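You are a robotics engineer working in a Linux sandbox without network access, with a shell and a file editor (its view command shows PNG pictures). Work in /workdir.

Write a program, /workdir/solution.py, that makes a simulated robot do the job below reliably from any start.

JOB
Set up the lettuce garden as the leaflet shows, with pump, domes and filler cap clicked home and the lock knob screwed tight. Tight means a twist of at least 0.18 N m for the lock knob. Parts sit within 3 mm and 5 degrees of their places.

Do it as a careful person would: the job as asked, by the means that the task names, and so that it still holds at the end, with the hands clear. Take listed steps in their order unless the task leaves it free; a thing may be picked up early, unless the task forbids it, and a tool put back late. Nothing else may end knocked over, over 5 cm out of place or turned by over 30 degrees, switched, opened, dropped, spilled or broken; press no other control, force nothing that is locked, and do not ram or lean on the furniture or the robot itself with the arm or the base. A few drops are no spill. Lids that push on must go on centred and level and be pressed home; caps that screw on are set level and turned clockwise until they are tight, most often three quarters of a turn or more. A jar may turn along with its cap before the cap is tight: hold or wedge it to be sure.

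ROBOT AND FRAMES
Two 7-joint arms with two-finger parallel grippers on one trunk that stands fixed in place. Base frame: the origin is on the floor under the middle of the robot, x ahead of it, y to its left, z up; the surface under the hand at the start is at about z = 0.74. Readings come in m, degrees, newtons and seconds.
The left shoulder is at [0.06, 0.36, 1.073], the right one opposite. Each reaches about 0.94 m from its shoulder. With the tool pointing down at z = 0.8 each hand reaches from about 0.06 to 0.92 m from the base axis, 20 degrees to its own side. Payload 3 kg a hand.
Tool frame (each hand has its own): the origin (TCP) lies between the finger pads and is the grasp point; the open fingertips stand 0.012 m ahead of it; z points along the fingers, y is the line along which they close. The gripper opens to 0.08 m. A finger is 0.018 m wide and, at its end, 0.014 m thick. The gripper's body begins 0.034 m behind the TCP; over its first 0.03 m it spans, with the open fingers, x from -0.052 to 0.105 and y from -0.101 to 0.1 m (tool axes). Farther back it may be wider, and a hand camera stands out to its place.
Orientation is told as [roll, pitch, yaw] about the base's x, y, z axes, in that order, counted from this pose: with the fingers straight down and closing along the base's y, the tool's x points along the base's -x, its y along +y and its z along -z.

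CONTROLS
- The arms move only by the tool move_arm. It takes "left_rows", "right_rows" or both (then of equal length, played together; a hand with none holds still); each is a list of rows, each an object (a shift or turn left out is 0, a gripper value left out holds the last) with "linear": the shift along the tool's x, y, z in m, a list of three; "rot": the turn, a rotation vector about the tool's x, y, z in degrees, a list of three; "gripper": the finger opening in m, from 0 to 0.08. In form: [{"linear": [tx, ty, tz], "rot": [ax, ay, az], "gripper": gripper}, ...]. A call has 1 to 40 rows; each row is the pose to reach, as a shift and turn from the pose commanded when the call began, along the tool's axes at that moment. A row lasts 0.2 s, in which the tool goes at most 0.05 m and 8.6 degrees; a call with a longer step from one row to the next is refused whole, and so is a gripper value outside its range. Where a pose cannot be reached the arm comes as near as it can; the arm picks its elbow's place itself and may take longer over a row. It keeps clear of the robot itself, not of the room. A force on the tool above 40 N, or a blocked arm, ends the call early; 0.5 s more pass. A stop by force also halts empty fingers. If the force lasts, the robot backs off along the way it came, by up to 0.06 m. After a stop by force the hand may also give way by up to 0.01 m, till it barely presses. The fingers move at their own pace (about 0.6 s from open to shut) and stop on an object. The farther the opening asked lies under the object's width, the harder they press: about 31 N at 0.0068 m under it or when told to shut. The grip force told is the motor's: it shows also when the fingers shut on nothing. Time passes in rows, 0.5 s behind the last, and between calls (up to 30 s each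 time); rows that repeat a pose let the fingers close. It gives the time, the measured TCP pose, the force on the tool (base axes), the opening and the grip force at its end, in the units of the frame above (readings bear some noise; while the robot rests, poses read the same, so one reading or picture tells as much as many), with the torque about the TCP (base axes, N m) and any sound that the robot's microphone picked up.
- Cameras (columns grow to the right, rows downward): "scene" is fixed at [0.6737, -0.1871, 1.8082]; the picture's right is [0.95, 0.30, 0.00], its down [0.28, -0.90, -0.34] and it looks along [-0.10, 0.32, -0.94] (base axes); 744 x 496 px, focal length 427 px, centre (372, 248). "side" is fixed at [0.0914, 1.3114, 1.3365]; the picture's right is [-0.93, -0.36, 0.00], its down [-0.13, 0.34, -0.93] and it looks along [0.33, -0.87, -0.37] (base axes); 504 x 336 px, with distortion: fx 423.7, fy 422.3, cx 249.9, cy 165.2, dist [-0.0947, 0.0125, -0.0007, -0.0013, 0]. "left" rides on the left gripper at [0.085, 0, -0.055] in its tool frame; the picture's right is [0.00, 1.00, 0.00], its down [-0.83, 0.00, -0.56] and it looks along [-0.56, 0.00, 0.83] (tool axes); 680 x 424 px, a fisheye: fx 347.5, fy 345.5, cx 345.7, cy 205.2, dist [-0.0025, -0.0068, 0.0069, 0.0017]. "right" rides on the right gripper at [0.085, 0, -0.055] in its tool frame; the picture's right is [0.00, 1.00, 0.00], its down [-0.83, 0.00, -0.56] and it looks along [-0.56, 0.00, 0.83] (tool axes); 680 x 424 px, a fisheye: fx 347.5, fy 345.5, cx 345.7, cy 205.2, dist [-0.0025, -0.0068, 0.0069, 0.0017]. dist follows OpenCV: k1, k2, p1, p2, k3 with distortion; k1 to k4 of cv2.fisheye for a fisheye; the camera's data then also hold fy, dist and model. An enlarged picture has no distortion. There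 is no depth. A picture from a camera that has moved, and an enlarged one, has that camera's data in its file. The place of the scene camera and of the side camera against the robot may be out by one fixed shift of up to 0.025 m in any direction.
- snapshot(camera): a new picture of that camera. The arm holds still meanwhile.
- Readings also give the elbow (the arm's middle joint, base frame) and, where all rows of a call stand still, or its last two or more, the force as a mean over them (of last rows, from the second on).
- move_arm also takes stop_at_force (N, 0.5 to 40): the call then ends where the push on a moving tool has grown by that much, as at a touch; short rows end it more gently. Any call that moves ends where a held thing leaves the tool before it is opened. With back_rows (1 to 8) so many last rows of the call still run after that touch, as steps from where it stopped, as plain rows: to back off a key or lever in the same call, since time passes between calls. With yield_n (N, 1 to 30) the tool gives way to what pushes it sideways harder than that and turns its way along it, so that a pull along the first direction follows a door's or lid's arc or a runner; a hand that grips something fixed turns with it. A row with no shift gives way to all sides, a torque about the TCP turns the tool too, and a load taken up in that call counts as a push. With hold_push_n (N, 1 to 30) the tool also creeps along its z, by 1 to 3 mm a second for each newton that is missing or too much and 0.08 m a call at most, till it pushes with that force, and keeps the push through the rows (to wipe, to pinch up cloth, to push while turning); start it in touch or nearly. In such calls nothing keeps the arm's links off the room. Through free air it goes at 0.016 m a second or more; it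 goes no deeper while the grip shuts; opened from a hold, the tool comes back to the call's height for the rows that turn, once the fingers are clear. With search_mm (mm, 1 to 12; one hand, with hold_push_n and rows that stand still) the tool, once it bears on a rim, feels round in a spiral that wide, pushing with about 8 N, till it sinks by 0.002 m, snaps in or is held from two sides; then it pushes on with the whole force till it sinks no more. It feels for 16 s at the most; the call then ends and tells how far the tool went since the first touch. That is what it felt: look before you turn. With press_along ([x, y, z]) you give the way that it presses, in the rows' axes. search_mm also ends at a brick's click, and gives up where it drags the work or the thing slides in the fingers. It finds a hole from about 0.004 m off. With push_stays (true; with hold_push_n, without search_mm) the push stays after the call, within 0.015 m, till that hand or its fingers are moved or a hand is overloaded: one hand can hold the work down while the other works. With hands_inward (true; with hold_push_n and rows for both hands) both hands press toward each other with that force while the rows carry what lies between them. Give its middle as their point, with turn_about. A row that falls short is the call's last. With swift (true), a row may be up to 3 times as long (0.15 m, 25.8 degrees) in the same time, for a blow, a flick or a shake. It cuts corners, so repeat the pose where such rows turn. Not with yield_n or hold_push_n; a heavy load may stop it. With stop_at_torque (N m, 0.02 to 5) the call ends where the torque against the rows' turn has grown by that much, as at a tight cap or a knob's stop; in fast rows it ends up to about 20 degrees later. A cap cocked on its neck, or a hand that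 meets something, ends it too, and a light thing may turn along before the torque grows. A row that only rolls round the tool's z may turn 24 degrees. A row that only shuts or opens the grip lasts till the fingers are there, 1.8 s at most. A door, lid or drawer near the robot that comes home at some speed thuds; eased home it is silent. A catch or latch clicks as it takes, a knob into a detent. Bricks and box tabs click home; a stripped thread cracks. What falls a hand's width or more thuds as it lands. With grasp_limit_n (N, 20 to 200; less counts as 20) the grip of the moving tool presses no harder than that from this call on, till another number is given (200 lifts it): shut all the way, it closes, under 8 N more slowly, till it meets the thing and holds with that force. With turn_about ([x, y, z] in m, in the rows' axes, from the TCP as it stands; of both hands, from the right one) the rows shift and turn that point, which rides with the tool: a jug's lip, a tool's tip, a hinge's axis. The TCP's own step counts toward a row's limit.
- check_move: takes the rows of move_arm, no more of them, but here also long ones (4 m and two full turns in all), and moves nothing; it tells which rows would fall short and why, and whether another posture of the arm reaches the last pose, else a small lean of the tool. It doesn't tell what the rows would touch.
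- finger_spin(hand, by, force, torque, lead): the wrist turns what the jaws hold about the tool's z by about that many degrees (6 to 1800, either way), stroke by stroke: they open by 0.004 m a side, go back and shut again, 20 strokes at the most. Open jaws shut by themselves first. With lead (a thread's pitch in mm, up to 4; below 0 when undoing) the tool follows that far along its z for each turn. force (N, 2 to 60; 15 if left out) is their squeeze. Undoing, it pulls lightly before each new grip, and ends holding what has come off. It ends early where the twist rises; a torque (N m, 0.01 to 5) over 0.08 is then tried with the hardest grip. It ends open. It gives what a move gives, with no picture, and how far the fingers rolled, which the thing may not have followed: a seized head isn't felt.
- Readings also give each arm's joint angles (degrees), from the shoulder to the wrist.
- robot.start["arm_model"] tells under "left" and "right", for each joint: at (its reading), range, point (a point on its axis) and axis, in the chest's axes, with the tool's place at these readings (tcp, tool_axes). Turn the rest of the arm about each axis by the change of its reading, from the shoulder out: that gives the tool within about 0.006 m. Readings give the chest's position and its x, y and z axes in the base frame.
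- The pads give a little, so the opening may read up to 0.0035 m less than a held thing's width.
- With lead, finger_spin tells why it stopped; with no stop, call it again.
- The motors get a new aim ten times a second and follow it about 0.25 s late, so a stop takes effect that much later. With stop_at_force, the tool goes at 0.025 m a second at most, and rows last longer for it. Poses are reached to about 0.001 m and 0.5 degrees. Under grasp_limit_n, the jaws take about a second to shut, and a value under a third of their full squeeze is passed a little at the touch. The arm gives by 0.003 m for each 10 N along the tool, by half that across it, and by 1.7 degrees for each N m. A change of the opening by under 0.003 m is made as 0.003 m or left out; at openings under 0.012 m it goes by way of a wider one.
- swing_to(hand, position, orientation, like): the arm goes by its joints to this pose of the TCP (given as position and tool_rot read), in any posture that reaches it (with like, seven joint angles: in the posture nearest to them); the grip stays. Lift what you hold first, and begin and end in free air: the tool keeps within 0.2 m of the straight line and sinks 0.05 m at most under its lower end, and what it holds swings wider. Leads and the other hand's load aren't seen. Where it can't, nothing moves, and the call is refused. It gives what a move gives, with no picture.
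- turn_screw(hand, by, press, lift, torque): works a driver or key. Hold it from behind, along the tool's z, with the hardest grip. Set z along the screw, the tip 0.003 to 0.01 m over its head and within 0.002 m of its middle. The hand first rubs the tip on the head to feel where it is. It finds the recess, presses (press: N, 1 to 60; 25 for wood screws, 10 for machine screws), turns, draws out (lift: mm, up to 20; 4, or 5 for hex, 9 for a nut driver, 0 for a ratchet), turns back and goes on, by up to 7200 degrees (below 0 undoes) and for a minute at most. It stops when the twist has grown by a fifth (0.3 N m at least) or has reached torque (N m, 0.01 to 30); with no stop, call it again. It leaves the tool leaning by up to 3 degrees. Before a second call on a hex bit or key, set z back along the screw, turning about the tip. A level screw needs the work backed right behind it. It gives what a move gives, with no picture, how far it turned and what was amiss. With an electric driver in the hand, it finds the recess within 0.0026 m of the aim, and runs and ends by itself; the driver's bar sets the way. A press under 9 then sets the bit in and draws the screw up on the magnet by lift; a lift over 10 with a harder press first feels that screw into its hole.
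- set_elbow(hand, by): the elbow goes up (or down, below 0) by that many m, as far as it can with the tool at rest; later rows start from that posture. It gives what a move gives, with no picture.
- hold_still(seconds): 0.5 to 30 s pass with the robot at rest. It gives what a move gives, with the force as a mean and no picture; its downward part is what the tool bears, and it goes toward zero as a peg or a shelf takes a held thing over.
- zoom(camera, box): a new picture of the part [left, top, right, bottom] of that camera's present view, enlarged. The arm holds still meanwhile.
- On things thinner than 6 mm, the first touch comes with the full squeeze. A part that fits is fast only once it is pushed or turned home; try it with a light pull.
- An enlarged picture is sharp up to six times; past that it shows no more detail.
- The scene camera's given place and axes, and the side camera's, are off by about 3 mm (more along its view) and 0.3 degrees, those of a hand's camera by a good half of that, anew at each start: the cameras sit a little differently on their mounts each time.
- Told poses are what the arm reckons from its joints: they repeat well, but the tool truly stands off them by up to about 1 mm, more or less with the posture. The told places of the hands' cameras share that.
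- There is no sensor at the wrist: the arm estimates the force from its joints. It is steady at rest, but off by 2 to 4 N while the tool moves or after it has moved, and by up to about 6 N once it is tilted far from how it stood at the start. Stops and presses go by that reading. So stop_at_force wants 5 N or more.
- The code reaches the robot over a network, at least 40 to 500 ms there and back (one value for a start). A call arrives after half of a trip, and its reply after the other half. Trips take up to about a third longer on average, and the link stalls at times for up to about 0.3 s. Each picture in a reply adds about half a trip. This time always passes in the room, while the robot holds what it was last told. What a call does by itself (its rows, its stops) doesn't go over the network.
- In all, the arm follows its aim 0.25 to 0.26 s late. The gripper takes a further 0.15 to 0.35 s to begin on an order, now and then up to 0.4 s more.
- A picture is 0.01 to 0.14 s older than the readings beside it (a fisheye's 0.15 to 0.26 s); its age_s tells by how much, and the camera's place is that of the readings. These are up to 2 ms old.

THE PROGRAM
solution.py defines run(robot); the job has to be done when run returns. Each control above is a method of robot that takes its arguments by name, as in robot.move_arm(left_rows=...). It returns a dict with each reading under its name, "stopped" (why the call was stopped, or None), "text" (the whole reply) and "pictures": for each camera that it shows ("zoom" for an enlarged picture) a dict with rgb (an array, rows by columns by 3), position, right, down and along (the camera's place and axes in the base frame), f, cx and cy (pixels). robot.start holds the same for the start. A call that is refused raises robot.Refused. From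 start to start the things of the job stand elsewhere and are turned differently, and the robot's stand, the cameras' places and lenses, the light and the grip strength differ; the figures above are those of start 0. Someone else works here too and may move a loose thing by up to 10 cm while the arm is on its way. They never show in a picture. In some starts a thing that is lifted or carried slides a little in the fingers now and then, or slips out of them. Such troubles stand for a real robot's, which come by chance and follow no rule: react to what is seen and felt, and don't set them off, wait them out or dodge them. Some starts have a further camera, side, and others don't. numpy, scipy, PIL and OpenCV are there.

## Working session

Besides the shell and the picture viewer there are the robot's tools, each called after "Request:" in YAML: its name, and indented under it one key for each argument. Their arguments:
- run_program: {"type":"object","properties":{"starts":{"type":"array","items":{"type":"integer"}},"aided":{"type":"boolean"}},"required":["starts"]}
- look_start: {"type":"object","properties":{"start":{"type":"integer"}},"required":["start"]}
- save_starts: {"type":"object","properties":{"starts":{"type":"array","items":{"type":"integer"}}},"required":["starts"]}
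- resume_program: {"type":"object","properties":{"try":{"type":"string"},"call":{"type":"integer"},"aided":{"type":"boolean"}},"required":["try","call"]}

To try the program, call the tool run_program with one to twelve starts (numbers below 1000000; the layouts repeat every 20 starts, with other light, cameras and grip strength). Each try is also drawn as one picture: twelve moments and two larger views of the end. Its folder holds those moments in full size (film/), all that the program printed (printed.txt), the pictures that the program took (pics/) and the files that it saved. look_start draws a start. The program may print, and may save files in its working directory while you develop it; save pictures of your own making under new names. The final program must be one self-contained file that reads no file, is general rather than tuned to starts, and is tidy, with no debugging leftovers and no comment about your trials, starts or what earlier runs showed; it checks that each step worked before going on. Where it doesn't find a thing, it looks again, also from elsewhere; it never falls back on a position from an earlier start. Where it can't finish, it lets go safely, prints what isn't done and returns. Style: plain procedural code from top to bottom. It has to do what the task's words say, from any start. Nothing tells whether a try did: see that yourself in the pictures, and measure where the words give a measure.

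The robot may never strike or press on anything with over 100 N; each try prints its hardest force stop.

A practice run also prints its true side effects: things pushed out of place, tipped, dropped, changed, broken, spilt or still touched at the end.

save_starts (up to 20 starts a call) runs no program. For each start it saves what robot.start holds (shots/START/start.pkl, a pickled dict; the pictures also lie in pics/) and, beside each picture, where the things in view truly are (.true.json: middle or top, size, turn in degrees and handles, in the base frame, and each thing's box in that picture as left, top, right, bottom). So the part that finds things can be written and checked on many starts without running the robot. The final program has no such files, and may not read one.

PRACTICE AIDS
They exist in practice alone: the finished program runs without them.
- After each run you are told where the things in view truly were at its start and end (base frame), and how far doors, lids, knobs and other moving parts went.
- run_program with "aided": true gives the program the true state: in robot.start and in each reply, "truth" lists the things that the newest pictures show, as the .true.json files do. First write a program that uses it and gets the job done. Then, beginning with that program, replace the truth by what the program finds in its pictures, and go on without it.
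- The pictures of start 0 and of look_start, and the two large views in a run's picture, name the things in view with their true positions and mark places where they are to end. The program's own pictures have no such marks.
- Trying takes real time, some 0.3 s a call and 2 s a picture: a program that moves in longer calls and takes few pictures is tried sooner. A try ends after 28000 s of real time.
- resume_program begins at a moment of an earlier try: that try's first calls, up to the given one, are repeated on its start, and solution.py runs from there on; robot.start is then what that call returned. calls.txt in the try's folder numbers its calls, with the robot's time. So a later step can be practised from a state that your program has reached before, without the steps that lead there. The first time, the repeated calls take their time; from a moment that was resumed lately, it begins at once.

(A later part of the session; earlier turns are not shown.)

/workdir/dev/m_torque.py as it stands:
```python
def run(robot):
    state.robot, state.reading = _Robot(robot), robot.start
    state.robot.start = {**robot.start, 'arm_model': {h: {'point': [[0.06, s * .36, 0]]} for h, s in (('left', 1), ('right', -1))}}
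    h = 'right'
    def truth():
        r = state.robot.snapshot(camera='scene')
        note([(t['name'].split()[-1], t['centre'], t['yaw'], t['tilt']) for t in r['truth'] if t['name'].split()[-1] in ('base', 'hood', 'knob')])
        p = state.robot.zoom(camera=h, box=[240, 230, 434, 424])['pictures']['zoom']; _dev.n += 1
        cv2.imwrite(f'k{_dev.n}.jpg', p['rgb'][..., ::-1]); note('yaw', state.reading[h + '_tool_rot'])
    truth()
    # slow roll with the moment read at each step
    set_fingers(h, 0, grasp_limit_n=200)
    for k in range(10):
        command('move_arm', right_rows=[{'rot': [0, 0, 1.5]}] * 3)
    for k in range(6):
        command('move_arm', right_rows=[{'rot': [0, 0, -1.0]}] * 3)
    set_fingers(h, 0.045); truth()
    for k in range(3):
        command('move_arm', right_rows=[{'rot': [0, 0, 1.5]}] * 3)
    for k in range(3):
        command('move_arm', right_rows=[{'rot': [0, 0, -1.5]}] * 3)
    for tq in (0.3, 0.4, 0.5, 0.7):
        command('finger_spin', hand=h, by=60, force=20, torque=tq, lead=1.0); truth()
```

```bash
cd /workdir; cat src/f_plan.py src/g_work.py
```

```text
# ---------------------------------------------------------------- planning

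def handling(grip, width, entry, push, squeeze=30, yaws=range(0, 360, 15), symmetry=15, leans=(0, 12, -12, 24, -24),
             short=0.0):
    """How a part is handled, in mm, newtons and degrees.

    grip is where the fingers take it and width how wide it is there. entry is how far it travels from the rim of
    its place to its seat, and short how much of that it slides by itself because the fingers cannot follow.
    """
    return NS(grip=np.array(grip) * MM, width=width * MM, entry=entry * MM, push=push, squeeze=squeeze, yaws=yaws,
              symmetry=symmetry, leans=leans, short=short * MM, flat=len(yaws) <= 4)


HANDLING = {
    "pump": handling((0, 0, 50.8), 8, 10, 25, squeeze=60, symmetry=360, leans=(0,)),
    "deck": handling((0, 0, 16), 43.5, 6, 8, squeeze=60, yaws=(90, 270), symmetry=360, leans=(0, 10, 20)),
    "cap": handling((0, 0, 23.5), 16, 7, 22, squeeze=50),
    "gauge": handling((0, 0, 74), 14, 55, 6),
    "basket": handling((0, 0, 54.5), 38, 40, 6),
    "plug": handling((0, 0, 60), 22.5, 53, 0, squeeze=20, short=7),
    "dome": handling((0, 0, 24), 36.3, 3, 20, squeeze=25),
    "post": handling((0, 0, 199), 18, 60, 10, squeeze=60, yaws=range(0, 360, 90), symmetry=90, leans=(0, 12, 24, 33)),
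    "hood": handling((0, -71.3, 26), 22, 30.5, 8, squeeze=60, yaws=(270, 90), symmetry=360, leans=(0, 10, 20)),
    "knob": handling((0, 0, 24), 29.6, 5.5, 5, leans=(0,)),
}
PARKING = {"left": [0.38, 0.42, 1.13], "right": [0.38, -0.38, 1.13]}
GAPE = 14 * MM
HAND_CORNERS = np.array([[x, y, piece.high[2]] for piece in HAND_BODY for x in (piece.low[0], piece.high[0])
                         for y in (piece.low[1], piece.high[1])]) * MM
FOREARM = [box([-50, -120, -65], [250, 120, 300])]


def all_but(*left_out):
    return [thing for thing in state.things if not any(thing is each for each in left_out)]


def obstacles(*left_out):
    return np.vstack([carry(thing.pose, HULLS[thing.kind]) for thing in all_but(*left_out)])


def room(shape, pose, points):
    """The distance from a shape to the nearest of the points, in mm."""
    return -depth_in(shape, carry(inv(pose), points) / MM).max(initial=-100)


def clearance(hand, pose, width, points):
    """The room round the fingers, the hand and the forearm at a tool pose, in mm."""
    points = points[norm(points - pose[:3, 3], axis=1) < 0.4]
    wrist = upright(carry(pose, [0, 0, -0.207]), bearing(hand, pose[:3, 3]) + 180)
    return min(room(HAND_BODY + fingers(width), pose, points), room(FOREARM, wrist, points),
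               (carry(pose, HAND_CORNERS)[:, 2].min() - TRAY - 8 * MM) / MM)


def grip_pose(kind, pose, yaw, lean):
    return pose @ pointing_down(HANDLING[kind].grip, yaw, lean)


def effort(hand, pose, headroom, width, points):
    """How awkward a tool pose is; infinite if it or the way up from it is out of reach, or if it has no room."""
    if not (reachable(hand, pose) and reachable(hand, raised(pose, headroom))):
        return np.inf
    free = clearance(hand, pose, width, points)
    if free < 1:
        return np.inf
    forward = carry(pose, HAND_CORNERS)[:, 0].max() - pose[0, 3]
    return 100 / min(free, 25) + 40 * forward + 30 * abs(pose[1, 3] - shoulder(hand)[1])


def best_way(thing, goal, hands=HANDS):
    """The easiest way for one hand to take a thing from where it stands to the goal pose, or None."""
    kind, how, points = thing.kind, HANDLING[thing.kind], obstacles(thing)
    best = None
    for hand in hands:
        for lean in how.leans:
            if best and best.effort < abs(lean) + 20:
                continue
            ends = []
            for pose, headroom, width in ((thing.pose, 0.1, how.width + GAPE), (goal, how.entry + 0.03, how.width + GAPE / 2)):
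                poses = {yaw: grip_pose(kind, pose, yaw, lean) for yaw in how.yaws}
                ends.append([(yaw, effort(hand, at, headroom, width, points), wrist_angles(hand, at)[2])
                             for yaw, at in poses.items()])
            for yaw, taking, first in ends[0]:
                for last_yaw, setting, last in ends[1]:
                    total = taking + setting + abs(lean) + abs(last - first) / 40
                    if (yaw - last_yaw) % how.symmetry == 0 and total < (best.effort if best else np.inf):
                        best = NS(hand=hand, yaw=yaw, lean=lean, turn=last_yaw - yaw, effort=total)
    return best

# ---------------------------------------------------------------- handling

CALIBRATION_VIEWS = [(0.24, 0, 0), (0.30, 25, 0), (0.36, 0, 40), (0.24, 0, 90), (0.24, 0, 150)]


def the(kind):
    return next(thing for thing in state.things if thing.kind == kind)


def hiding(thing, *left_out, radius=0.1):
    return neighbours(all_but(thing, *left_out), middle_of(thing.kind, thing.pose), radius)


def go(hand, goal, **options):
    stopped = move(hand, goal, **options)
    if stopped:
        raise Trouble(f"the {hand} arm was stopped: {stopped}")


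def travel(hand, goal, gripper=None):
    """Goes up, across at the lowest height that has room for the hand and its load, and down."""
    start, load = tool(hand), state.held.get(hand)
    points = obstacles(load and load.thing)

    def roomy(pose):
        return (clearance(hand, pose, opening(hand), points) > 18
                and (not load or room(SHAPES[load.thing.kind], pose @ load.hold, points) > 18))

    for height in max(start[2, 3], goal[2, 3]) + np.arange(0, 0.32, 0.02):
        first, last = (within_reach(hand, raised(pose, height - pose[2, 3])) for pose in (start, goal))
        if all(roomy(pose) for pose in [first, *course(hand, first, last, 0.03)]):
            break
    if height > start[2, 3] + 0.002:
        go(hand, first)
    go(hand, last, gripper=gripper)
    if height > goal[2, 3] + 0.002:
        go(hand, goal)


def park(hand):
    if norm(tool(hand)[:3, 3] - PARKING[hand]) > 0.02:
        travel(hand, pointing_down(PARKING[hand], 0))


def call_up(hand):
    """Sends the other hand out of the way, and calibrates this one's camera if that has not been done."""
    park(HANDS[hand == "left"])
    if hand in state.mount:
        return
    deck, views = the("deck"), []
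    for distance, pitch, yaw in CALIBRATION_VIEWS:
        travel(hand, viewpoint(hand, deck.pose[:3, 3], distance, yaw * np.sign(WRIST_MIDDLE[hand]), pitch), 0.08)
        settle()
        views.append(look(hand, deck.pose[:3, 3], 0.12))
    start = sighting(views[0], "deck", deck.pose, 3 * MM, hiding(deck)).pose
    found = fit(views, SHAPES["deck"], start, [4, 4, 1, 0.3, 0.3, 2], hiding(deck), reaches=(6, 4, 3, 2, 1.2, 0.7, 0.5),
                mount_leeway=[2, 2, 2, 0.2, 0.2, 0.2])
    note("calibrated", hand, found.quality, (found.mount - CAMERA)[:3, 3] / MM, found.pose[:3, 3])
    state.mount[hand], deck.pose = found.mount, found.pose


def look_at(hand, kind, pose, margin):
    return look(hand, carry(pose, HULLS[kind]), margin)


def pick(thing, way):
    hand, kind, how = way.hand, thing.kind, HANDLING[thing.kind]
    rise = 0.12 if kind in LARGE else 0.065
    travel(hand, raised(grip_pose(kind, thing.pose, way.yaw, way.lean), rise), 0.08)
    settle()
    view = look_at(hand, kind, thing.pose, 0.012)
    found = sighting(view, kind, thing.pose, 2.5 * MM, hiding(thing))
    note("sight", kind, found.score, (found.pose - thing.pose)[:3, 3] / MM, err(kind, found.pose))
    if found.score < 0.4:
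        raise Trouble(f"the {kind} is not where it was")
    thing.pose = found.pose
    grip = grip_pose(kind, thing.pose, way.yaw, way.lean)
    go(hand, raised(grip, 0.04), pace=0.02, gripper=how.width + GAPE)
    go(hand, grip, pace=0.005, stop_at_force=8)
    if norm(tool(hand)[:3, 3] - grip[:3, 3]) > 0.5 * MM:
        go(hand, grip)
    set_fingers(hand, 0, grasp_limit_n=how.squeeze)
    hold = inv(tool(hand)) @ thing.pose
    if how.flat:
        hold[:3, :3] = grip_pose(kind, np.eye(4), way.yaw, way.lean)[:3, :3].T
    hold[:3, 3] += carry(inv(tool(hand)), grip[:3, 3]) * [1, 0, 1] - carry(hold, how.grip)
    state.held[hand] = NS(thing=thing, hold=hold)
    note("gripped", kind, opening(hand), carry(hold, how.grip) / MM)
    if abs(opening(hand) - how.width + MM) > 3 * MM:
        raise Trouble(f"the {kind} was not gripped")
    if not LOOKS[kind].foot and thing.pose[2, 3] > TRAY - 2 * MM:
        state.vacant.append(middle_of(kind, thing.pose) * [1, 1, 0] + UP * TRAY)
    go(hand, raised(tool(hand), (LOOKS[kind].foot + 12) * MM), pace=0.012)


def measure_hold(hand):
    load = state.held[hand]
    kind, how = load.thing.kind, HANDLING[load.thing.kind]
    view = look_at(hand, kind, tool(hand) @ load.hold, 0.008)
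    shape, pose = SHAPES[kind], view.tool @ load.hold
    twist = 2 if kind == "pump" else 0.3 if how.flat else 0.01
    swing = np.degrees(2 * MM / norm(HULLS[kind] - how.grip, axis=1).max())
    kept = fit([view], shape, pose, [0.3, 0.3, 0.3, 0.3, swing / 5, twist], about=view.tool, reaches=(1.5, 1, 0.7, 0.5))
    axes = view.tool[:3, [0, 2, 1]].T
    starts = [home_in(view, shape, view.tool @ frame([0, 0, 0.003], spin([0, 3 * k * swing, 0])) @ load.hold, 2 * MM, axes,
                      view.tool[:3, 3], swing) for k in range(-2, 3)]
    slid = max((fit([view], shape, start, [1, 0.3, 1, 0.3, swing, twist], about=view.tool, reaches=(1.5, 1, 0.7, 0.5))
                for start in starts), key=lambda each: each.quality)
    for name, found in (("kept", kept), ("slid", slid)):
        change = inv(view.tool) @ found.pose @ inv(pose) @ view.tool
        note("hold", name, kind, found.quality, change[:3, 3] / MM, Rotation.from_matrix(change[:3, :3]).as_rotvec(degrees=True),
             err(kind, found.pose))
    load.hold = inv(view.tool) @ (slid if slid.quality > kept.quality + 0.1 else kept).pose
    return view


def nominal(thing):
    """The pose of a part of the garden, level and at the height that its seat gives it."""
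    height = TABLE if thing.kind == "base" else nominal(thing.host)[2, 3] + thing.seat[2, 3]
    return upright([*thing.pose[:2, 3], height], heading(thing.pose[:, 0]))


def measure_host(hand, host, point, view):
    load = state.held[hand]
    kind, shape, pose = host.kind, SHAPES[host.kind], nominal(host)
    others = hiding(host, load.thing) + [(SHAPES[load.thing.kind], tool(hand) @ load.hold)]
    views = [view if load.thing.kind == "deck" else look(hand, point, 0.11 if kind in LARGE else 0.035)]
    if kind in LARGE and load.thing.kind != "deck":
        views.append(look(hand, point, 0.035))
    if kind == "hood":
        pose = host.pose
    tilt = {"post": 0.5, "hood": 1.5}.get(kind, 0.15)
    pose = home_in(views[-1], shape, pose, 1.5 * MM, np.eye(3), point, 0, others)
    found = fit(views, shape, pose, [2, 2, 0.7, tilt, tilt, 1 if LOOKS[kind].period else 0.01], others, about=frame(point))
    note("host", kind, found.quality, (found.pose - nominal(host))[:3, 3] / MM, angle_between(found.pose[:3, 2], UP), err(kind, found.pose))
    host.pose = found.pose
    return found.quality


def place(thing, way, host, seat):
    hand, kind, how = way.hand, thing.kind, HANDLING[thing.kind]
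    load = state.held[hand]

    def seated():
        place = host.pose @ seat @ offset(yaw=way.turn)
        return upright(place[:3, 3], heading(place[:, 0])) @ inv(load.hold)

    hover = raised(seated(), how.entry + 0.025)
    if kind == "hood":
        aside = carry(hover, [0.065, 0.04, 0.03]) - (host.pose @ seat)[:3, 3]
        hover = frame(-aside * [1, 1, 0]) @ hover
    travel(hand, hover)
    settle()
    view = measure_hold(hand)
    if measure_host(hand, host, (host.pose @ seat)[:3, 3] + UP * how.entry * (kind != "hood"), view) < 0.4:
        raise Trouble(f"the {host.kind} is not where it was")
    goal = seated()
    state.heard = ""
    go(hand, raised(goal, how.entry + 0.015), pace=0.02)
    go(hand, raised(goal, how.entry + 0.003), pace=0.004, stop_at_force=8)
    stopped = move(hand, raised(goal, max(how.entry - 0.006, how.short)), pace=0.0015, stop_at_force=6)
    note("entry", kind, bool(stopped), (tool(hand) - goal)[:3, 3] / MM)
    down = (goal[:3, :3].T @ -UP).tolist()
    if stopped and tool(hand)[2, 3] - goal[2, 3] > how.entry - 0.0015 and how.entry > 0.005 and kind != "knob":
        command("move_arm", **{hand + "_rows": [{}] * 5}, hold_push_n=max(how.push, 8), search_mm=4, press_along=down)
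        note("search", kind, (tool(hand) - goal)[:3, 3] / MM)
        goal[:2, 3] = tool(hand)[:2, 3]
    if tool(hand)[2, 3] - goal[2, 3] > how.short + 0.002 and how.entry > 0.012:
        stopped = move(hand, raised(goal, how.short + 0.001), pace=0.003, stop_at_force=8)
        note("slide", kind, bool(stopped), (tool(hand) - goal)[:3, 3] / MM)
    if how.push:
        command("move_arm", **{hand + "_rows": [{}] * 8}, hold_push_n=how.push, press_along=down)
        note("press", kind, (tool(hand) - goal)[:3, 3] / MM, state.heard)
    if tool(hand)[2, 3] - goal[2, 3] > how.short + 0.005:
        raise Trouble(f"the {kind} did not go in")
    if kind == "knob":
        for _ in range(4):
            command("finger_spin", hand=hand, by=1440, force=20, torque=0.3, lead=1.0)
            note("spin", (tool(hand) - goal)[:3, 3] / MM, state.reading["text"][-150:], {k: v for k, v in state.reading.items() if k[:4] not in ("left", "righ", "text", "pict", "trut", "ches")})
            if state.reading["stopped"] or "twist" in state.reading["text"]:
                break
    else:
        set_fingers(hand, how.width + GAPE / 2)
    del state.held[hand]
    thing.host, thing.seat = host, seat if kind != "knob" else offset(z=19)
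    thing.pose = host.pose @ thing.seat
    go(hand, raised(tool(hand), 0.06), pace=0.02)
    settle()
    view = look_at(hand, kind, thing.pose, 0.012)
    found = fit([view], SHAPES[kind], thing.pose, [1, 1, 2, 1, 1, 2 if LOOKS[kind].period else 0.01], hiding(thing))
    note("placed", kind, found.quality, (found.pose - thing.pose)[:3, 3] / MM, err(kind, thing.pose))
    if kind == "hood":
        thing.pose = found.pose


def put_aside(thing, way, spot):
    hand, load = way.hand, state.held[way.hand]
    goal = spot @ offset(yaw=way.turn) @ inv(load.hold)
    travel(hand, raised(goal, 0.02))
    move(hand, raised(goal, 0.003), pace=0.004, stop_at_force=6)
    move(hand, raised(goal, -0.002), pace=0.0015, stop_at_force=5)
    set_fingers(hand, HANDLING[thing.kind].width + GAPE)
    del state.held[hand]
    thing.pose = spot
    go(hand, raised(tool(hand), 0.05), pace=0.02)


def hand_over(thing, goal):
    """Sets a part down where the hand that reaches its place can take it."""
    for spot in sorted(state.vacant, key=lambda each: abs(each[1] - goal[1, 3])):
        was, first = thing.pose, best_way(thing, frame(spot))
        thing.pose = frame(spot)
        second = first and best_way(thing, goal)
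        thing.pose = was
        if second:
            call_up(first.hand)
            pick(thing, first)
            put_aside(thing, first, frame(spot))
            return second
    raise Trouble(f"no hand reaches both the {thing.kind} and its place")


def install(kind, host, seat):
    goal = raised(host.pose @ seat, HANDLING[kind].short)
    loose = [thing for thing in state.things if thing.kind == kind and thing.seat is None]
    ways = [(way, thing) for thing in loose for way in [best_way(thing, goal)] if way]
    way, thing = min(ways, key=lambda each: each[0].effort) if ways else (hand_over(loose[0], goal), loose[0])
    note("way", kind, way)
    call_up(way.hand)
    pick(thing, way)
    place(thing, way, host, seat)
    return thing


def assemble():
    base = the("base")
    install("pump", base, offset(z=5))
    deck = install("deck", base, offset(z=85))
    install("cap", deck, offset(*CAP_HOLE, -7))
    install("gauge", deck, offset(*GAUGE_HOLE, -55))
    baskets = [install("basket", deck, offset(*hole, -40)) for hole in BASKET_HOLES]
    for basket in baskets:
        install("plug", basket, offset(z=2))
    for basket in baskets:
        install("dome", basket, offset(z=52))
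    post = install("post", base, offset(*SOCKET, 25))
    hood = install("hood", post, offset(z=200))
    install("knob", hood, offset(z=25))
```

Request:
resume_program:
  try: "013_start30"
  call: 486
  aided: true

```text
start 30: the program ran to its end; ended at 1077 s after 40 calls; force stops 0; side effects: none; picture: runs/014_start30/film.png
truly, at the start (base frame, m): garden base middle [0.662, -0.021, 0.782], turned -95.0 degrees; grow deck middle [0.708, 0.306, 0.757], turned -88.0 degrees; water gauge middle [0.677, 0.165, 0.785], turned -88.0 degrees; grow basket middle [0.605, 0.374, 0.771], turned -88.0 degrees; seed plug middle [0.546, 0.372, 0.774], turned -88.0 degrees; grow basket middle [0.608, 0.306, 0.771], turned -88.0 degrees; seed plug middle [0.549, 0.304, 0.774], turned -88.0 degrees; grow basket middle [0.611, 0.238, 0.771], turned -88.0 degrees; seed plug middle [0.552, 0.236, 0.774], turned -88.0 degrees; grow basket middle [0.613, 0.171, 0.771], turned -88.0 degrees; seed plug middle [0.554, 0.168, 0.774], turned -88.0 degrees; lamp post middle [0.744, -0.417, 0.859], turned -92.0 degrees; lamp hood middle [0.702, -0.274, 0.757], turned -92.0 degrees; water pump middle [0.742, 0.168, 0.768], turned -88.0 degrees; grow dome middle [0.539, -0.092, 0.758], turned -154.0 degrees; grow dome middle [0.566, -0.258, 0.762], turned -92.0 degrees
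truly, at the end (base frame, m): garden base middle [0.663, -0.021, 0.782], turned -96.0 degrees; grow deck middle [0.649, -0.02, 0.832], turned -96.0 degrees; water gauge middle [0.685, -0.024, 0.811], turned -80.0 degrees; grow basket middle [0.629, 0.044, 0.812], turned -32.0 degrees; seed plug middle [0.629, 0.044, 0.819], turned -65.0 degrees; grow basket middle [0.682, 0.04, 0.812], turned -37.0 degrees; seed plug middle [0.683, 0.04, 0.819], turned -64.0 degrees; grow basket middle [0.617, -0.08, 0.812], turned -50.0 degrees; seed plug middle [0.617, -0.08, 0.819], turned -65.0 degrees; grow basket middle [0.671, -0.084, 0.812], turned -50.0 degrees; seed plug middle [0.671, -0.084, 0.819], turned -80.0 degrees; lamp post middle [0.721, -0.027, 0.881], turned -96.0 degrees; lamp hood middle [0.669, -0.022, 0.978], turned -96.0 degrees; water pump middle [0.649, -0.02, 0.77], turned -95.0 degrees; grow dome middle [0.671, -0.084, 0.855], turned 174.0 degrees; grow dome middle [0.617, -0.08, 0.855], turned -95.0 degrees
```

```bash
cd /workdir; cat dev/hook.py dev/m_aided.py dev/m_survey.py dev/dv.py dev/t_stock.py dev/mk.sh dev/trace.py dev/mont.py
```

```text
import pickle as _pk, time as _tm, traceback as _tb
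np.set_printoptions(precision=2, suppress=True, linewidth=200)
_look, _command = look, command
_dev = NS(n=0, calls=0, tag='', save=True, truth=[], log=open('log.txt', 'w', buffering=1), t0=_tm.time())
def _fmt(x):
    if isinstance(x, (float, np.floating)): return '%.3g' % x
    if isinstance(x, NS): return ' '.join(f'{k}={_fmt(v)}' for k, v in vars(x).items() if not isinstance(v, (np.ndarray, NS, list)))
    if isinstance(x, np.ndarray) and abs(x).max() < 1.3 and x.size == 3 and x[2] > .7 and x[0] > .3: return str(x.round(4).tolist())
    return str(x).replace('\n', ' / ')
def note(*a):
    _dev.log.write(f'#{_dev.calls} v{_dev.n} ' + ' '.join(map(_fmt, a)) + '\n')
def _true(t):
    n = t['name'].split()[-1]; c = np.array(t['centre']); T = upright([c[0], c[1], t['foot_top_z'][0]], t['yaw'])
    return n, T @ {'base': offset(0, -14.1), 'deck': offset(0, 0, 6), 'hood': offset(0, 51.2)}.get(n, np.eye(4))
def err(kind, pose):
    c = [(p, t) for t in _dev.truth for n, p in [_true(t)] if n == kind]
    if not c: return 'err -'
    p, t = min(c, key=lambda x: norm((x[0] - pose)[:3, 3]))
    return 'err %s yaw %.0f tilt %s' % (((pose - p)[:3, 3] / MM).round(1), (heading(pose[:, 0]) - t['yaw'] + 45) % 90 - 45 if LOOKS[kind].period else 0, t['tilt']) if norm((pose - p)[:3, 3]) < .04 else 'err -'
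def look(hand, point, radius):
    v = _look(hand, point, radius); _dev.n += 1; v.name = f'v{_dev.n:03d}_{[f.name for f in _tb.extract_stack(limit=3) if not f.name.startswith("look")][-1]}'
    if _dev.save:
        cv2.imwrite(v.name + '.jpg', v.rgb[..., ::-1], [cv2.IMWRITE_JPEG_QUALITY, 95, cv2.IMWRITE_JPEG_SAMPLING_FACTOR, cv2.IMWRITE_JPEG_SAMPLING_FACTOR_444])
        _pk.dump({**{k: x for k, x in vars(v).items() if k != 'rgb'}, 'things': state.things, 'held': state.held, 'mounts': state.mount, 'truth': _dev.truth, 'calls': _dev.calls}, open(v.name + '.pkl', 'wb'))
    return v
class _Robot:
    def __init__(s, r): s.r, s.start, s.Refused = r, r.start, r.Refused
    def __getattr__(s, name):
        def call(**kw):
            _dev.calls += 1
            r = getattr(s.r, name)(**kw)
            if r.get('truth') and name == 'zoom': _dev.truth = r['truth']
            if name != 'zoom':
                h = kw.get('hand') or next((x for x in HANDS if x + '_rows' in kw), None)
                o = {k: (len(v) if k.endswith('rows') else v) for k, v in kw.items() if k != 'press_along'}
                rest = ' / '.join(l for l in r['text'].split('\n') if not l.startswith(('left_', 'right_', 'chest', 'time_s')) and 'joints allow' not in l)
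                if h: _dev.log.write(f"   .{_dev.calls} t={r['time_s']} {name} {o} p={r[h+'_position']} r={r[h+'_tool_rot']} F={r[h+'_wrist_force']} M={r[h+'_moment']} w={r[h+'_grip_width']} g={r[h+'_grip_force']} STOP={r['stopped']} | {rest}\n")
            return r
        return call

def run(robot):
    state.robot, state.reading = _Robot(robot), robot.start
    seen = list(robot.start['truth'])
    _pk.dump(robot.start, open('start.pkl', 'wb'))
    for h in HANDS: move(h, raised(tool(h), 1.13 - tool(h)[2, 3]))
    for h in HANDS: move(h, pointing_down(PARKING[h], 0))
    for c in ('scene', 'left', 'right'): seen += state.robot.snapshot(camera=c)['truth']
    out = [_true(t) for t in seen]
    H = [p for n, p in out if n == 'hood'][0]
    out += [('cap', H @ offset(143, -129)), ('knob', H @ offset(143, -67.5)), ('dome', H @ offset(54, -187)), ('dome', H @ offset(120, -187)), ('dome', H @ offset(-12, -187))]
    for n, p in out:
        if not any(t.kind == n and apart(p, t.pose) < 0.012 for t in state.things): state.things.append(NS(kind=n, pose=p, seat=None))
    note([t.kind for t in state.things])
    try:
        assemble()
    except Exception:
        note(_tb.format_exc()); print(_tb.format_exc()[-300:])
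    print('real', _tm.time() - _dev.t0, 'calls', _dev.calls)
def run(robot):
    state.robot, state.reading = robot, robot.start
    _pk.dump(robot.start.get('truth'), open('truth.pkl', 'wb'))
    PARK = {'left': [0.36, 0.56, 1.15], 'right': [0.36, -0.56, 1.15]}
    for h in HANDS:
        move(h, raised(tool(h), 1.15 - tool(h)[2, 3]))
    for h in HANDS:
        move(h, pointing_down(PARK[h], 0))
    for h, ys in (('left', (0.42, 0.14)), ('right', (-0.33, -0.08))):
        for x, y in ((0.48, ys[0]), (0.70, ys[0]), (0.70, ys[1]), (0.48, ys[1])):
            P = np.array([x, y, TABLE])
            move(h, viewpoint(h, P, 0.52, 0, 14)); settle(); _dev.tag = 'survey'
            look(h, P, 0.21); print(brief(h))
        move(h, pointing_down(PARK[h], 0))
    if abs(robot.start['left_position'][0]-0.4146) < 0.002:
        Q = np.array([0.55, -0.02, 1.2])
        move('left', viewpoint('left', Q + [0, 0, 0.05], 0.33, -50, -62))
        for yaw in (-50, -5, 40, 85, 130):
            move('right', pointing_down(Q, yaw), gripper=0.04); settle(); _dev.tag = 'gripper'
            look('left', Q + [0, 0, 0.07], 0.15); _pk.dump(tool('right'), open(f'rt{_dev.n}.pkl', 'wb')); print(brief('right'))
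"""dev helpers: loads the src modules"""
import glob, pickle, sys, os, time
for _f in sorted(glob.glob('/workdir/src/[a-z]_*.py')): exec(compile(open(_f).read(), _f, 'exec'))
np.set_printoptions(precision=2, suppress=True, linewidth=190)
def lv(f, mount=None):
    f = f.rsplit('.', 1)[0] if f[-4] == '.' else f
    v = NS(**pickle.load(open(f + '.pkl', 'rb'))); v.rgb = cv2.imread(f + '.jpg')[..., ::-1].copy()
    if mount is not None: v.camera = v.tool @ mount
    return v
def oldv(f, mount):
    d = pickle.load(open(f, 'rb')); pic = d['pic']; L = d['last']
    hand = min(('left', 'right'), key=lambda h: norm(np.array(L[h + '_position']) - pic['position']))
    Rc = Rotation.from_matrix(np.array([pic['right'], pic['down'], pic['along']]).T).as_matrix()
    t = frame(L[hand + '_position'], Rc @ CAMERA[:3, :3].T)
    return NS(hand=hand, tool=t, camera=t @ mount[hand], opening=L[hand + '_grip_width'], rgb=pic['rgb'], f=pic['f'], centre=np.array([pic['cx'], pic['cy']]), name=f)
def proj(v, P):
    q = carry(inv(v.camera), P); return q[..., :2] / q[..., 2:] * v.f + v.centre
def rectify(v, O, ex, ey, xr, yr, k=8, grid=5, gamma=0.7):
    xs = np.arange(xr[0], xr[1], 1 / k); ys = np.arange(yr[1], yr[0], -1 / k)
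    P = np.array(O) + (xs[None, :, None] * np.array(ex) + ys[:, None, None] * np.array(ey)) * MM
    uv = proj(v, P).astype(np.float32)
    im = cv2.remap(((v.rgb[..., ::-1] / 255.) ** gamma * 255).astype(np.uint8), uv[..., 0], uv[..., 1], cv2.INTER_CUBIC)
    ov = im.copy()
    for x in range(int(np.ceil(xr[0] / grid)) * grid, xr[1], grid):
        u = int((x - xr[0]) * k); cv2.line(ov, (u, 0), (u, 9999), (0, 255, 255) if x else (0, 0, 255), 1)
        if x % (2 * grid) == 0: cv2.putText(im, str(x), (u + 1, 12), 0, .4, (0, 0, 255), 1, cv2.LINE_AA)
    for y in range(int(np.ceil(yr[0] / grid)) * grid, yr[1], grid):
        u = int((yr[1] - y) * k); cv2.line(ov, (0, u), (9999, u), (0, 255, 255) if y else (0, 0, 255), 1)
        if y % (2 * grid) == 0: cv2.putText(im, str(y), (0, u - 1), 0, .4, (0, 0, 255), 1, cv2.LINE_AA)
    return cv2.addWeighted(im, .75, ov, .25, 0)
def sheet(ims, cols, f='/tmp/m.png', sc=1):
    ims = [cv2.resize(i, None, fx=sc, fy=sc, interpolation=cv2.INTER_AREA) for i in ims]
    h = max(i.shape[0] for i in ims); w = max(i.shape[1] for i in ims)
    M = np.zeros(((len(ims) + cols - 1) // cols * h, cols * w, 3), np.uint8)
    for k, i in enumerate(ims): M[k // cols * h:k // cols * h + i.shape[0], k % cols * w:k % cols * w + i.shape[1]] = i
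    cv2.imwrite(f, M)
def label(im, s):
    cv2.putText(im, s, (4, 22), 0, .7, (0, 0, 255), 2, cv2.LINE_AA); return im
def draw(v, items, im=None, col=(0, 0, 255), step=None):
    im = ((v.rgb[..., ::-1] / 255.) ** .75 * 255).astype(np.uint8).copy() if im is None else im
    for shape, T, others in items:
        P, D = visible_outline(v, shape, T, step or max(.5, 6 / pixels_per_mm(v, T[:3, 3])), others)
        for p in project(v, carry(T, P)):
            if abs(p).max() < 5000: cv2.circle(im, (int(p[0] * 16), int(p[1] * 16)), 14, col, -1, cv2.LINE_AA, 4)
    return im
def truth_pose(t):
    n = t['name'].split()[-1]; c = np.array(t['centre']); T = upright([c[0], c[1], t['foot_top_z'][0]], t['yaw'])
    return n, T @ {'base': offset(0, -14.1), 'deck': offset(0, 0, 6), 'hood': offset(0, 51.2)}.get(n, np.eye(4))
def truth_all(tr):
    out = [truth_pose(t) for t in tr]
    H = [p for n, p in out if n == 'hood'][0]
    out += [('cap', H @ offset(143, -129)), ('knob', H @ offset(143, -67.5)), ('dome', H @ offset(54, -187)), ('dome', H @ offset(120, -187))]
    ds = [p for n, p in out if n == 'dome']
    if min(apart(p, H @ offset(-12, -187)) for p in ds) > 0.01: out.append(('dome', H @ offset(-12, -187)))
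    res = []
    for n, p in out:
        if not any(n == m and apart(p, q) < 0.01 for m, q in res): res.append((n, p))
    return res
def shapefit(groups, make, q, iters=(2.5,1.5,1.0,.6,.5,.5), qs=3., verbose=True):
    """groups: list of [views, pose, leeway, others]; make(q)->shape. Alternating ICP style."""
    from scipy.spatial import cKDTree
    q = np.array(q, float); n = len(q); q0 = q.copy()
    for reach in iters:
        rows = []; R = []; W = []; B = []
        for gi, g in enumerate(groups):
            for v in g[0]:
                T = g[1]; sc = pixels_per_mm(v, T[:3, 3]); st = max(.6, 5 / sc); eye = carry(inv(T), v.camera[:3, 3]) / MM
                P, D = visible_outline(v, make(q), T, st, g[3] if len(g) > 3 else ())
                ok = in_picture(v, project(v, carry(T, P))); P, D = P[ok], D[ok]
                if len(P) < 5: continue
                band = max(3, round(reach * sc)); e, nn, w = nearest_edges(v, carry(T, P), D @ T[:3, :3].T, band)
                f = lambda P, T: ((project(v, carry(T, P)) - e) * nn).sum(1)
                r = f(P, T); J = np.zeros((len(P), n + 6 * len(groups)))
                for i in range(n):
                    dq = q.copy(); dq[i] += .02; P2, D2 = outline(make(dq), eye, st)
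                    d, j = cKDTree(np.c_[P2, np.abs(D2)]).query(np.c_[P / MM, np.abs(D)])
                    J[:, i] = np.clip((f(P2[j] * MM, T) - r) / .02, -3 * sc, 3 * sc) * (d < .15)
                for i in range(6): J[:, n + 6 * gi + i] = (f(P, nudged(T, np.eye(6)[i] * .01)) - r) * 100
                k = 1 / max(1, sc / 4)
                rows.append(J * k); R.append(r * k); W.append(w); B.append(np.full(len(r), max(.8, band / 3.5) * k))
        J, r, w, b = np.vstack(rows), *map(np.concatenate, (R, W, B))
        L = np.diag(np.r_[np.ones(n) * qs, *[g[2] for g in groups]] ** -2.); dx = np.zeros(J.shape[1])
        for _ in range(8):
            k = w / (1 + ((r + J @ dx) / b) ** 2) ** 2; dx = -np.linalg.solve(J.T @ (J * k[:, None]) + L, J.T @ (k * r))
        q += dx[:n]
        for gi, g in enumerate(groups): g[1] = nudged(g[1], dx[n + 6 * gi:n + 6 * gi + 6])
    if verbose: print('q', q, '\nsd', np.sqrt(np.diag(inv(J.T @ (J * k[:, None]) + L)))[:n], 'qual', np.mean(w * (abs(r + J @ dx) < 1.5 * b)).round(2))
    return q
def lvs(run, *ns):
    return [lv(glob.glob(f'/workdir/runs/{run}/v{n:03d}*.pkl')[0]) for n in ns]
def thing_in(v, kind, i=0):
    return [t for t in v.things if t.kind == kind][i]
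def held_pose(v):
    return v.tool @ v.held[v.hand].hold
def crop(v, im, P, r, size=560):
    c = project(v, np.array(P)); k = int(r * pixels_per_mm(v, np.array(P)))
    return cv2.resize(cv2.getRectSubPix(im, (2 * k, 2 * k), (float(c[0]), float(c[1]))), (size, size), interpolation=cv2.INTER_CUBIC)
exec(open('/workdir/dev/dv.py').read())
for run in sys.argv[1:]:
    tr=truth_all(pickle.load(open(run+'/truth.pkl','rb')))
    V=[lv(f) for f in sorted(glob.glob(run+'/*survey.pkl'))][:8]
    for v in V:
        if not hasattr(v,'aim'): v.aim=v.camera[:3,3]+[0.09,0,0]; v.radius=.21
    known=[]; out=[]; t0=time.time()
    for k in LOOKS:
        T=[p for n,p in tr if n==k]; t1=time.time()
        F=stocktake(V,k,COUNTS.get(k,1),known); known+=F; o=[]
        for s in F:
            d=[apart(s.pose,p) for p in T]; i=int(np.argmin(d)); per=360 if k in LARGE else max(LOOKS[k].period,1)
            dy=abs((heading(s.pose[:,0])-heading(T[i][:,0])+per/2)%per-per/2)
            o.append('%.2f'%s.score+('' if d[i]<.007 and dy<6 else '!!(%.3f,%d,%s)'%(d[i],dy,s.pose[:2,3])))
        out.append(k+' '+' '.join(o)+('' if len(F)==len(T) else ' MISSING')+(' [%.0fs]'%(time.time()-t1) if time.time()-t1>6 else ''))
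    print(run[5:],'%.0fs'%(time.time()-t0),'; '.join(out),flush=True)
#!/bin/bash
cd /workdir; cat src/[a-z]_*.py dev/hook.py "$@" > solution.py; python -m py_compile solution.py && wc -l solution.py
import sys,glob,pickle,numpy as np
run=sys.argv[1]; kinds=sys.argv[2:]
last={}
for f in sorted(glob.glob(run+'/v*.pkl')):
    d=pickle.load(open(f,'rb'))
    for t in d['truth']:
        n=t['name'].split()[-1]
        if n in kinds:
            c=(tuple(t['centre']),t['yaw'],t['tilt'])
            if last.get(n)!=c: print(f.split('/')[-1][:-4],d['calls'],n,*c); last[n]=c
import sys,cv2,numpy as np
out,cols=sys.argv[1],int(sys.argv[2]); flip=sys.argv[3]=='f'; sc=float(sys.argv[4])
ims=[]
for f in sys.argv[5:]:
    im=cv2.imread(f)
    if flip: im=im[::-1,::-1].copy()
    im=cv2.resize(im,None,fx=sc,fy=sc,interpolation=cv2.INTER_AREA if sc<1 else cv2.INTER_CUBIC)
    cv2.putText(im,f.split('/')[-1][:-4],(4,14),0,0.5,(0,0,255),1,cv2.LINE_AA)
    ims.append(im)
h=max(i.shape[0] for i in ims); w=max(i.shape[1] for i in ims)
rows=(len(ims)+cols-1)//cols
M=np.zeros((rows*h,cols*w,3),np.uint8)
for k,i in enumerate(ims): M[k//cols*h:k//cols*h+i.shape[0],k%cols*w:k%cols*w+i.shape[1]]=i
cv2.imwrite(out,M)
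```

```bash
cd /workdir/runs/014_start30; cut -c1-420 log.txt | sed 's/right_rows/rr/; s/move_arm/mv/'; ls
```

```text
#1 v0 [('base', [0.663, -0.021, 0.782], -95.0, 0), ('hood', [0.669, -0.022, 0.978], -96.0, 1)]
#2 v1 yaw [0.8, -0.4, -1.3]
   .3 t=992.5 mv {'rr': 1, 'grasp_limit_n': 200} p=[0.722, -0.0284, 1.0138] r=[0.8, -0.4, -1.3] F=[0.4, 0.6, -0.9] M=[-0.21, 0.01, 0.1] w=0.0288 g=27.9 STOP=None | 
   .4 t=993.8 mv {'rr': 3} p=[0.7225, -0.0285, 1.0138] r=[0.8, -0.3, -2.5] F=[3.4, 1.2, 0.2] M=[-0.15, 0.2, 0.27] w=0.0288 g=27.5 STOP=None | 
   .5 t=995.1 mv {'rr': 3} p=[0.7224, -0.0281, 1.0139] r=[0.8, -0.4, -4.0] F=[4.2, 1.5, -0.4] M=[-0.24, 0.15, 0.53] w=0.0288 g=28.7 STOP=None | 
   .6 t=996.3 mv {'rr': 3} p=[0.7223, -0.0285, 1.0139] r=[0.8, -0.5, -5.1] F=[4.2, 2.5, -0.7] M=[-0.06, 0.21, 0.62] w=0.0289 g=28.3 STOP=None | 
   .7 t=997.6 mv {'rr': 3} p=[0.7227, -0.0282, 1.0139] r=[0.8, -0.3, -7.0] F=[3.1, 1.8, -0.9] M=[-0.13, 0.08, 0.45] w=0.0289 g=28.2 STOP=None | 
   .8 t=998.9 mv {'rr': 3} p=[0.7222, -0.0282, 1.0139] r=[0.7, -0.3, -8.2] F=[4.4, 2.6, 0.8] M=[-0.09, 0.22, 0.38] w=0.0289 g=27.8 STOP=None | 
   .9 t=1000.2 mv {'rr': 3} p=[0.7225, -0.028, 1.0139] r=[0.6, -0.4, -9.8] F=[3.2, 1.7, -0.5] M=[0.01, 0.17, 0.2] w=0.0288 g=28.1 STOP=None | 
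   .10 t=1001.4 mv {'rr': 3} p=[0.722, -0.0282, 1.0139] r=[0.7, -0.4, -11.4] F=[2.1, 1.6, 0.6] M=[0.01, 0.01, 0.16] w=0.0287 g=28.1 STOP=None | 
   .11 t=1002.7 mv {'rr': 3} p=[0.7223, -0.0281, 1.0139] r=[0.6, -0.3, -12.8] F=[2.0, 2.1, -0.2] M=[-0.1, -0.01, 0.12] w=0.0286 g=27.8 STOP=None | 
   .12 t=1004.0 mv {'rr': 3} p=[0.7222, -0.0281, 1.0139] r=[0.5, -0.4, -14.3] F=[2.7, 2.3, -0.2] M=[-0.17, 0.19, 0.19] w=0.0286 g=27.5 STOP=None | 
   .13 t=1005.3 mv {'rr': 3} p=[0.7222, -0.0279, 1.0138] r=[0.9, -0.2, -16.0] F=[1.0, 2.8, -0.8] M=[-0.1, 0.08, 0.23] w=0.0287 g=28.1 STOP=None | 
   .14 t=1006.5 mv {'rr': 3} p=[0.722, -0.0284, 1.0139] r=[1.0, -0.2, -15.4] F=[0.7, 2.6, 0.8] M=[-0.13, -0.04, 0.1] w=0.0287 g=28.1 STOP=None | 
   .15 t=1007.8 mv {'rr': 3} p=[0.7219, -0.0284, 1.0139] r=[1.0, -0.3, -14.6] F=[0.7, 2.3, 0.2] M=[-0.24, 0.15, 0.09] w=0.0287 g=28.0 STOP=None | 
   .16 t=1009.1 mv {'rr': 3} p=[0.7219, -0.0283, 1.0139] r=[1.0, -0.3, -13.6] F=[0.5, 0.5, -0.5] M=[-0.04, 0.15, 0.07] w=0.0287 g=27.8 STOP=None | 
   .17 t=1010.4 mv {'rr': 3} p=[0.7218, -0.0283, 1.0139] r=[0.9, -0.3, -12.6] F=[1.9, 1.2, -0.3] M=[-0.06, 0.18, -0.01] w=0.0287 g=28.1 STOP=None | 
   .18 t=1011.6 mv {'rr': 3} p=[0.722, -0.028, 1.0138] r=[0.8, -0.3, -11.7] F=[1.7, 2.8, -0.5] M=[-0.19, 0.15, -0.14] w=0.0287 g=28.1 STOP=None | 
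   .19 t=1012.9 mv {'rr': 3} p=[0.7222, -0.0279, 1.0138] r=[0.8, -0.2, -10.9] F=[2.3, 3.2, -0.1] M=[-0.18, 0.17, -0.29] w=0.0287 g=28.7 STOP=None | 
   .20 t=1014.2 mv {'rr': 1} p=[0.7216, -0.0287, 1.0139] r=[0.8, -0.2, -10.4] F=[1.4, 1.4, -0.4] M=[-0.04, 0.22, -0.09] w=0.0447 g=0.0 STOP=None | 
#21 v1 [('base', [0.663, -0.021, 0.782], -96.0, 0), ('hood', [0.669, -0.021, 0.978], -96.0, 1)]
#22 v2 yaw [0.8, -0.2, -10.4]
   .23 t=1016.0 mv {'rr': 3} p=[0.7216, -0.0287, 1.0138] r=[0.8, -0.2, -11.9] F=[0.6, 1.6, 0.0] M=[-0.06, 0.18, -0.12] w=0.0447 g=0.1 STOP=None | 
   .24 t=1017.3 mv {'rr': 3} p=[0.7216, -0.0287, 1.0139] r=[0.8, -0.2, -13.4] F=[0.3, 2.4, -0.2] M=[-0.13, 0.22, 0.02] w=0.0447 g=0.0 STOP=None | 
   .25 t=1018.6 mv {'rr': 3} p=[0.7216, -0.0287, 1.0139] r=[0.8, -0.2, -14.7] F=[-0.4, 0.9, -0.7] M=[-0.03, 0.11, 0.08] w=0.0447 g=0.0 STOP=None | 
   .26 t=1019.9 mv {'rr': 3} p=[0.7216, -0.0287, 1.0138] r=[0.8, -0.2, -13.3] F=[0.0, 0.1, -1.1] M=[0.17, 0.11, 0.08] w=0.0447 g=0.1 STOP=None | 
   .27 t=1021.1 mv {'rr': 3} p=[0.7216, -0.0286, 1.0138] r=[0.8, -0.2, -11.8] F=[-0.2, 1.1, -1.1] M=[0.16, 0.07, 0.04] w=0.0447 g=0.1 STOP=None | 
   .28 t=1022.4 mv {'rr': 3} p=[0.7216, -0.0286, 1.0137] r=[0.8, -0.2, -10.5] F=[0.8, 1.4, -0.7] M=[0.08, 0.13, 0.08] w=0.0447 g=0.0 STOP=None | 
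   .29 t=1035.5 finger_spin {'hand': 'right', 'by': 60, 'force': 20, 'torque': 0.3, 'lead': 1.0} p=[0.722, -0.0287, 1.0137] r=[0.9, -0.1, -25.4] F=[1.8, 0.6, 0.5] M=[0.05, 0.44, -0.06] w=0.045 g=0.1 STOP=the twist at the wrist rose to the torque asked for | fingers rolled: 2.0 / strokes: 2 / stopped: the twist at the wrist rose to the torque asked for
#30 v2 [('base', [0.663, -0.021, 0.782], -96.0, 0), ('hood', [0.669, -0.022, 0.978], -96.0, 1)]
#31 v3 yaw [0.9, -0.1, -25.4]
   .32 t=1051.7 finger_spin {'hand': 'right', 'by': 60, 'force': 20, 'torque': 0.4, 'lead': 1.0} p=[0.7225, -0.0304, 1.0136] r=[0.6, -0.3, -24.1] F=[1.5, 1.8, 0.4] M=[0.04, 0.09, -0.05] w=0.0449 g=0.0 STOP=None | fingers rolled: 60.0 / strokes: 2
#33 v3 [('base', [0.663, -0.021, 0.782], -96.0, 0), ('hood', [0.669, -0.02, 0.978], -96.0, 1)]
#34 v4 yaw [0.6, -0.3, -24.1]
   .35 t=1068.2 finger_spin {'hand': 'right', 'by': 60, 'force': 20, 'torque': 0.5, 'lead': 1.0} p=[0.7244, -0.0314, 1.0131] r=[0.3, -0.2, -22.5] F=[1.2, 0.8, -0.3] M=[0.12, 0.25, -0.1] w=0.0449 g=0.1 STOP=None | fingers rolled: 60.0 / strokes: 2
#36 v4 [('base', [0.663, -0.021, 0.782], -96.0, 0), ('hood', [0.669, -0.021, 0.978], -96.0, 1)]
#37 v5 yaw [0.3, -0.2, -22.5]
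   .38 t=1076.8 finger_spin {'hand': 'right', 'by': 60, 'force': 20, 'torque': 0.7, 'lead': 1.0} p=[0.7253, -0.0316, 1.0135] r=[0.4, 0.2, -82.8] F=[0.4, 0.9, -0.4] M=[0.12, 0.04, 0.03] w=0.045 g=0.1 STOP=None | fingers rolled: 60.0 / strokes: 1
#39 v5 [('base', [0.663, -0.021, 0.782], -96.0, 0), ('hood', [0.669, -0.022, 0.978], -96.0, 1)]
#40 v6 yaw [0.4, 0.2, -82.8]
calls.txt
film
film.png
k1.jpg
k2.jpg
k3.jpg
k4.jpg
k5.jpg
k6.jpg
log.txt
pics
printed.txt
solution.py
```

```bash
cd /workdir/runs/014_start30; python ../../dev/mont.py /tmp/m.png 3 n 0.6 k?.jpg; cat printed.txt | tail; tail -8 ../013_start30/log.txt | cut -c1-500; grep finger_spin ../013_start3[02]/log.txt | cut -c1-520
```

```text
   .484 t=882.3 finger_spin {'hand': 'right', 'by': 1440, 'force': 20, 'torque': 0.3, 'lead': 1.0} p=[0.7199, -0.0272, 1.016] r=[0.6, 0.2, -84.9] F=[1.2, 1.3, -0.1] M=[0.15, 0.15, 0.01] w=0.0449 g=0.1 STOP=None | fingers rolled: 980.0 / strokes: 6
#484 v93 spin [-0.89 -1.32 -2.06] 25, 1.2699] / chest position: [0.0001, -0.0001, 1.0732] / chest axes: [[1.0, 0.0, 0.0], [0.0, 1.0, 0.0], [0.0, 0.0, 1.0]] / fingers rolled: 980.0 / strokes: 6 {'stopped': None, 'time_s': 882.3, 'fingers rolled': 980.0, 'strokes': 6}
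   .485 t=944.7 finger_spin {'hand': 'right', 'by': 1440, 'force': 20, 'torque': 0.3, 'lead': 1.0} p=[0.7216, -0.0281, 1.0147] r=[0.5, 0.1, -74.5] F=[1.1, 1.8, 0.3] M=[0.06, 0.13, 0.08] w=0.0448 g=0.1 STOP=None | fingers rolled: 890.0 / strokes: 6
#485 v93 spin [ 0.81 -2.22 -3.36] 309, 1.269] / chest position: [0.0001, -0.0001, 1.0732] / chest axes: [[1.0, 0.0, 0.0], [0.0, 1.0, 0.0], [0.0, 0.0, 1.0]] / fingers rolled: 890.0 / strokes: 6 {'stopped': None, 'time_s': 944.7, 'fingers rolled': 890.0, 'strokes': 6}
   .486 t=990.2 finger_spin {'hand': 'right', 'by': 1440, 'force': 20, 'torque': 0.3, 'lead': 1.0} p=[0.7218, -0.0285, 1.0138] r=[0.8, -0.4, -1.3] F=[0.5, 0.6, -0.9] M=[-0.2, 0.02, 0.1] w=0.0449 g=0.1 STOP=the twist at the wrist rose to the torque asked for | fingers rolled: 312.0 / strokes: 5 / stopped: the twist at the wrist rose to the torque asked for
#486 v93 spin [ 1.01 -2.62 -4.26] xes: [[1.0, 0.0, 0.0], [0.0, 1.0, 0.0], [0.0, 0.0, 1.0]] / fingers rolled: 312.0 / strokes: 5 / stopped: the twist at the wrist rose to the torque asked for {'stopped': 'the twist at the wrist rose to the torque asked for', 'time_s': 990.2, 'fingers rolled': 312.0, 'strokes': 5}
   .487 t=992.0 move_arm {'right_rows': 6} p=[0.7216, -0.0289, 1.074] r=[0.8, -0.4, -1.3] F=[0.6, 1.9, 1.2] M=[-0.06, 0.15, -0.04] w=0.0449 g=0.0 STOP=None | 
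#489 v94 placed knob 0.399 [-1.29 -1.97  0.77] err -
../013_start30/log.txt:   .484 t=882.3 finger_spin {'hand': 'right', 'by': 1440, 'force': 20, 'torque': 0.3, 'lead': 1.0} p=[0.7199, -0.0272, 1.016] r=[0.6, 0.2, -84.9] F=[1.2, 1.3, -0.1] M=[0.15, 0.15, 0.01] w=0.0449 g=0.1 STOP=None | fingers rolled: 980.0 / strokes: 6
../013_start30/log.txt:   .485 t=944.7 finger_spin {'hand': 'right', 'by': 1440, 'force': 20, 'torque': 0.3, 'lead': 1.0} p=[0.7216, -0.0281, 1.0147] r=[0.5, 0.1, -74.5] F=[1.1, 1.8, 0.3] M=[0.06, 0.13, 0.08] w=0.0448 g=0.1 STOP=None | fingers rolled: 890.0 / strokes: 6
../013_start30/log.txt:   .486 t=990.2 finger_spin {'hand': 'right', 'by': 1440, 'force': 20, 'torque': 0.3, 'lead': 1.0} p=[0.7218, -0.0285, 1.0138] r=[0.8, -0.4, -1.3] F=[0.5, 0.6, -0.9] M=[-0.2, 0.02, 0.1] w=0.0449 g=0.1 STOP=the twist at the wrist rose to the torque asked for | fingers rolled: 312.0 / strokes: 5 / stopped: the twist at the wrist rose to the torque asked for
../013_start32/log.txt:   .506 t=872.1 finger_spin {'hand': 'left', 'by': 1440, 'force': 20, 'torque': 0.3, 'lead': 1.0} p=[0.7487, 0.1127, 1.0137] r=[0.4, -0.2, 131.6] F=[1.7, 0.5, 1.4] M=[-0.01, 0.19, 0.05] w=0.045 g=0.0 STOP=None | fingers rolled: 1140.0 / strokes: 7
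../013_start32/log.txt:   .507 t=936.0 finger_spin {'hand': 'left', 'by': 1440, 'force': 20, 'torque': 0.3, 'lead': 1.0} p=[0.7489, 0.1141, 1.0115] r=[0.1, 0.1, 131.2] F=[1.9, 0.2, 0.2] M=[0.02, 0.17, 0.04] w=0.045 g=0.0 STOP=None | fingers rolled: 900.0 / strokes: 6
../013_start32/log.txt:   .508 t=971.8 finger_spin {'hand': 'left', 'by': 1440, 'force': 20, 'torque': 0.3, 'lead': 1.0} p=[0.7489, 0.1142, 1.0111] r=[0.0, 0.4, -112.5] F=[0.5, -0.3, 0.7] M=[0.03, 0.09, 0.03] w=0.0454 g=0.1 STOP=the twist at the wrist rose to the torque asked for | fingers rolled: 136.0 / strokes: 4 / stopped: the twist at the wrist rose to the torque asked for
```

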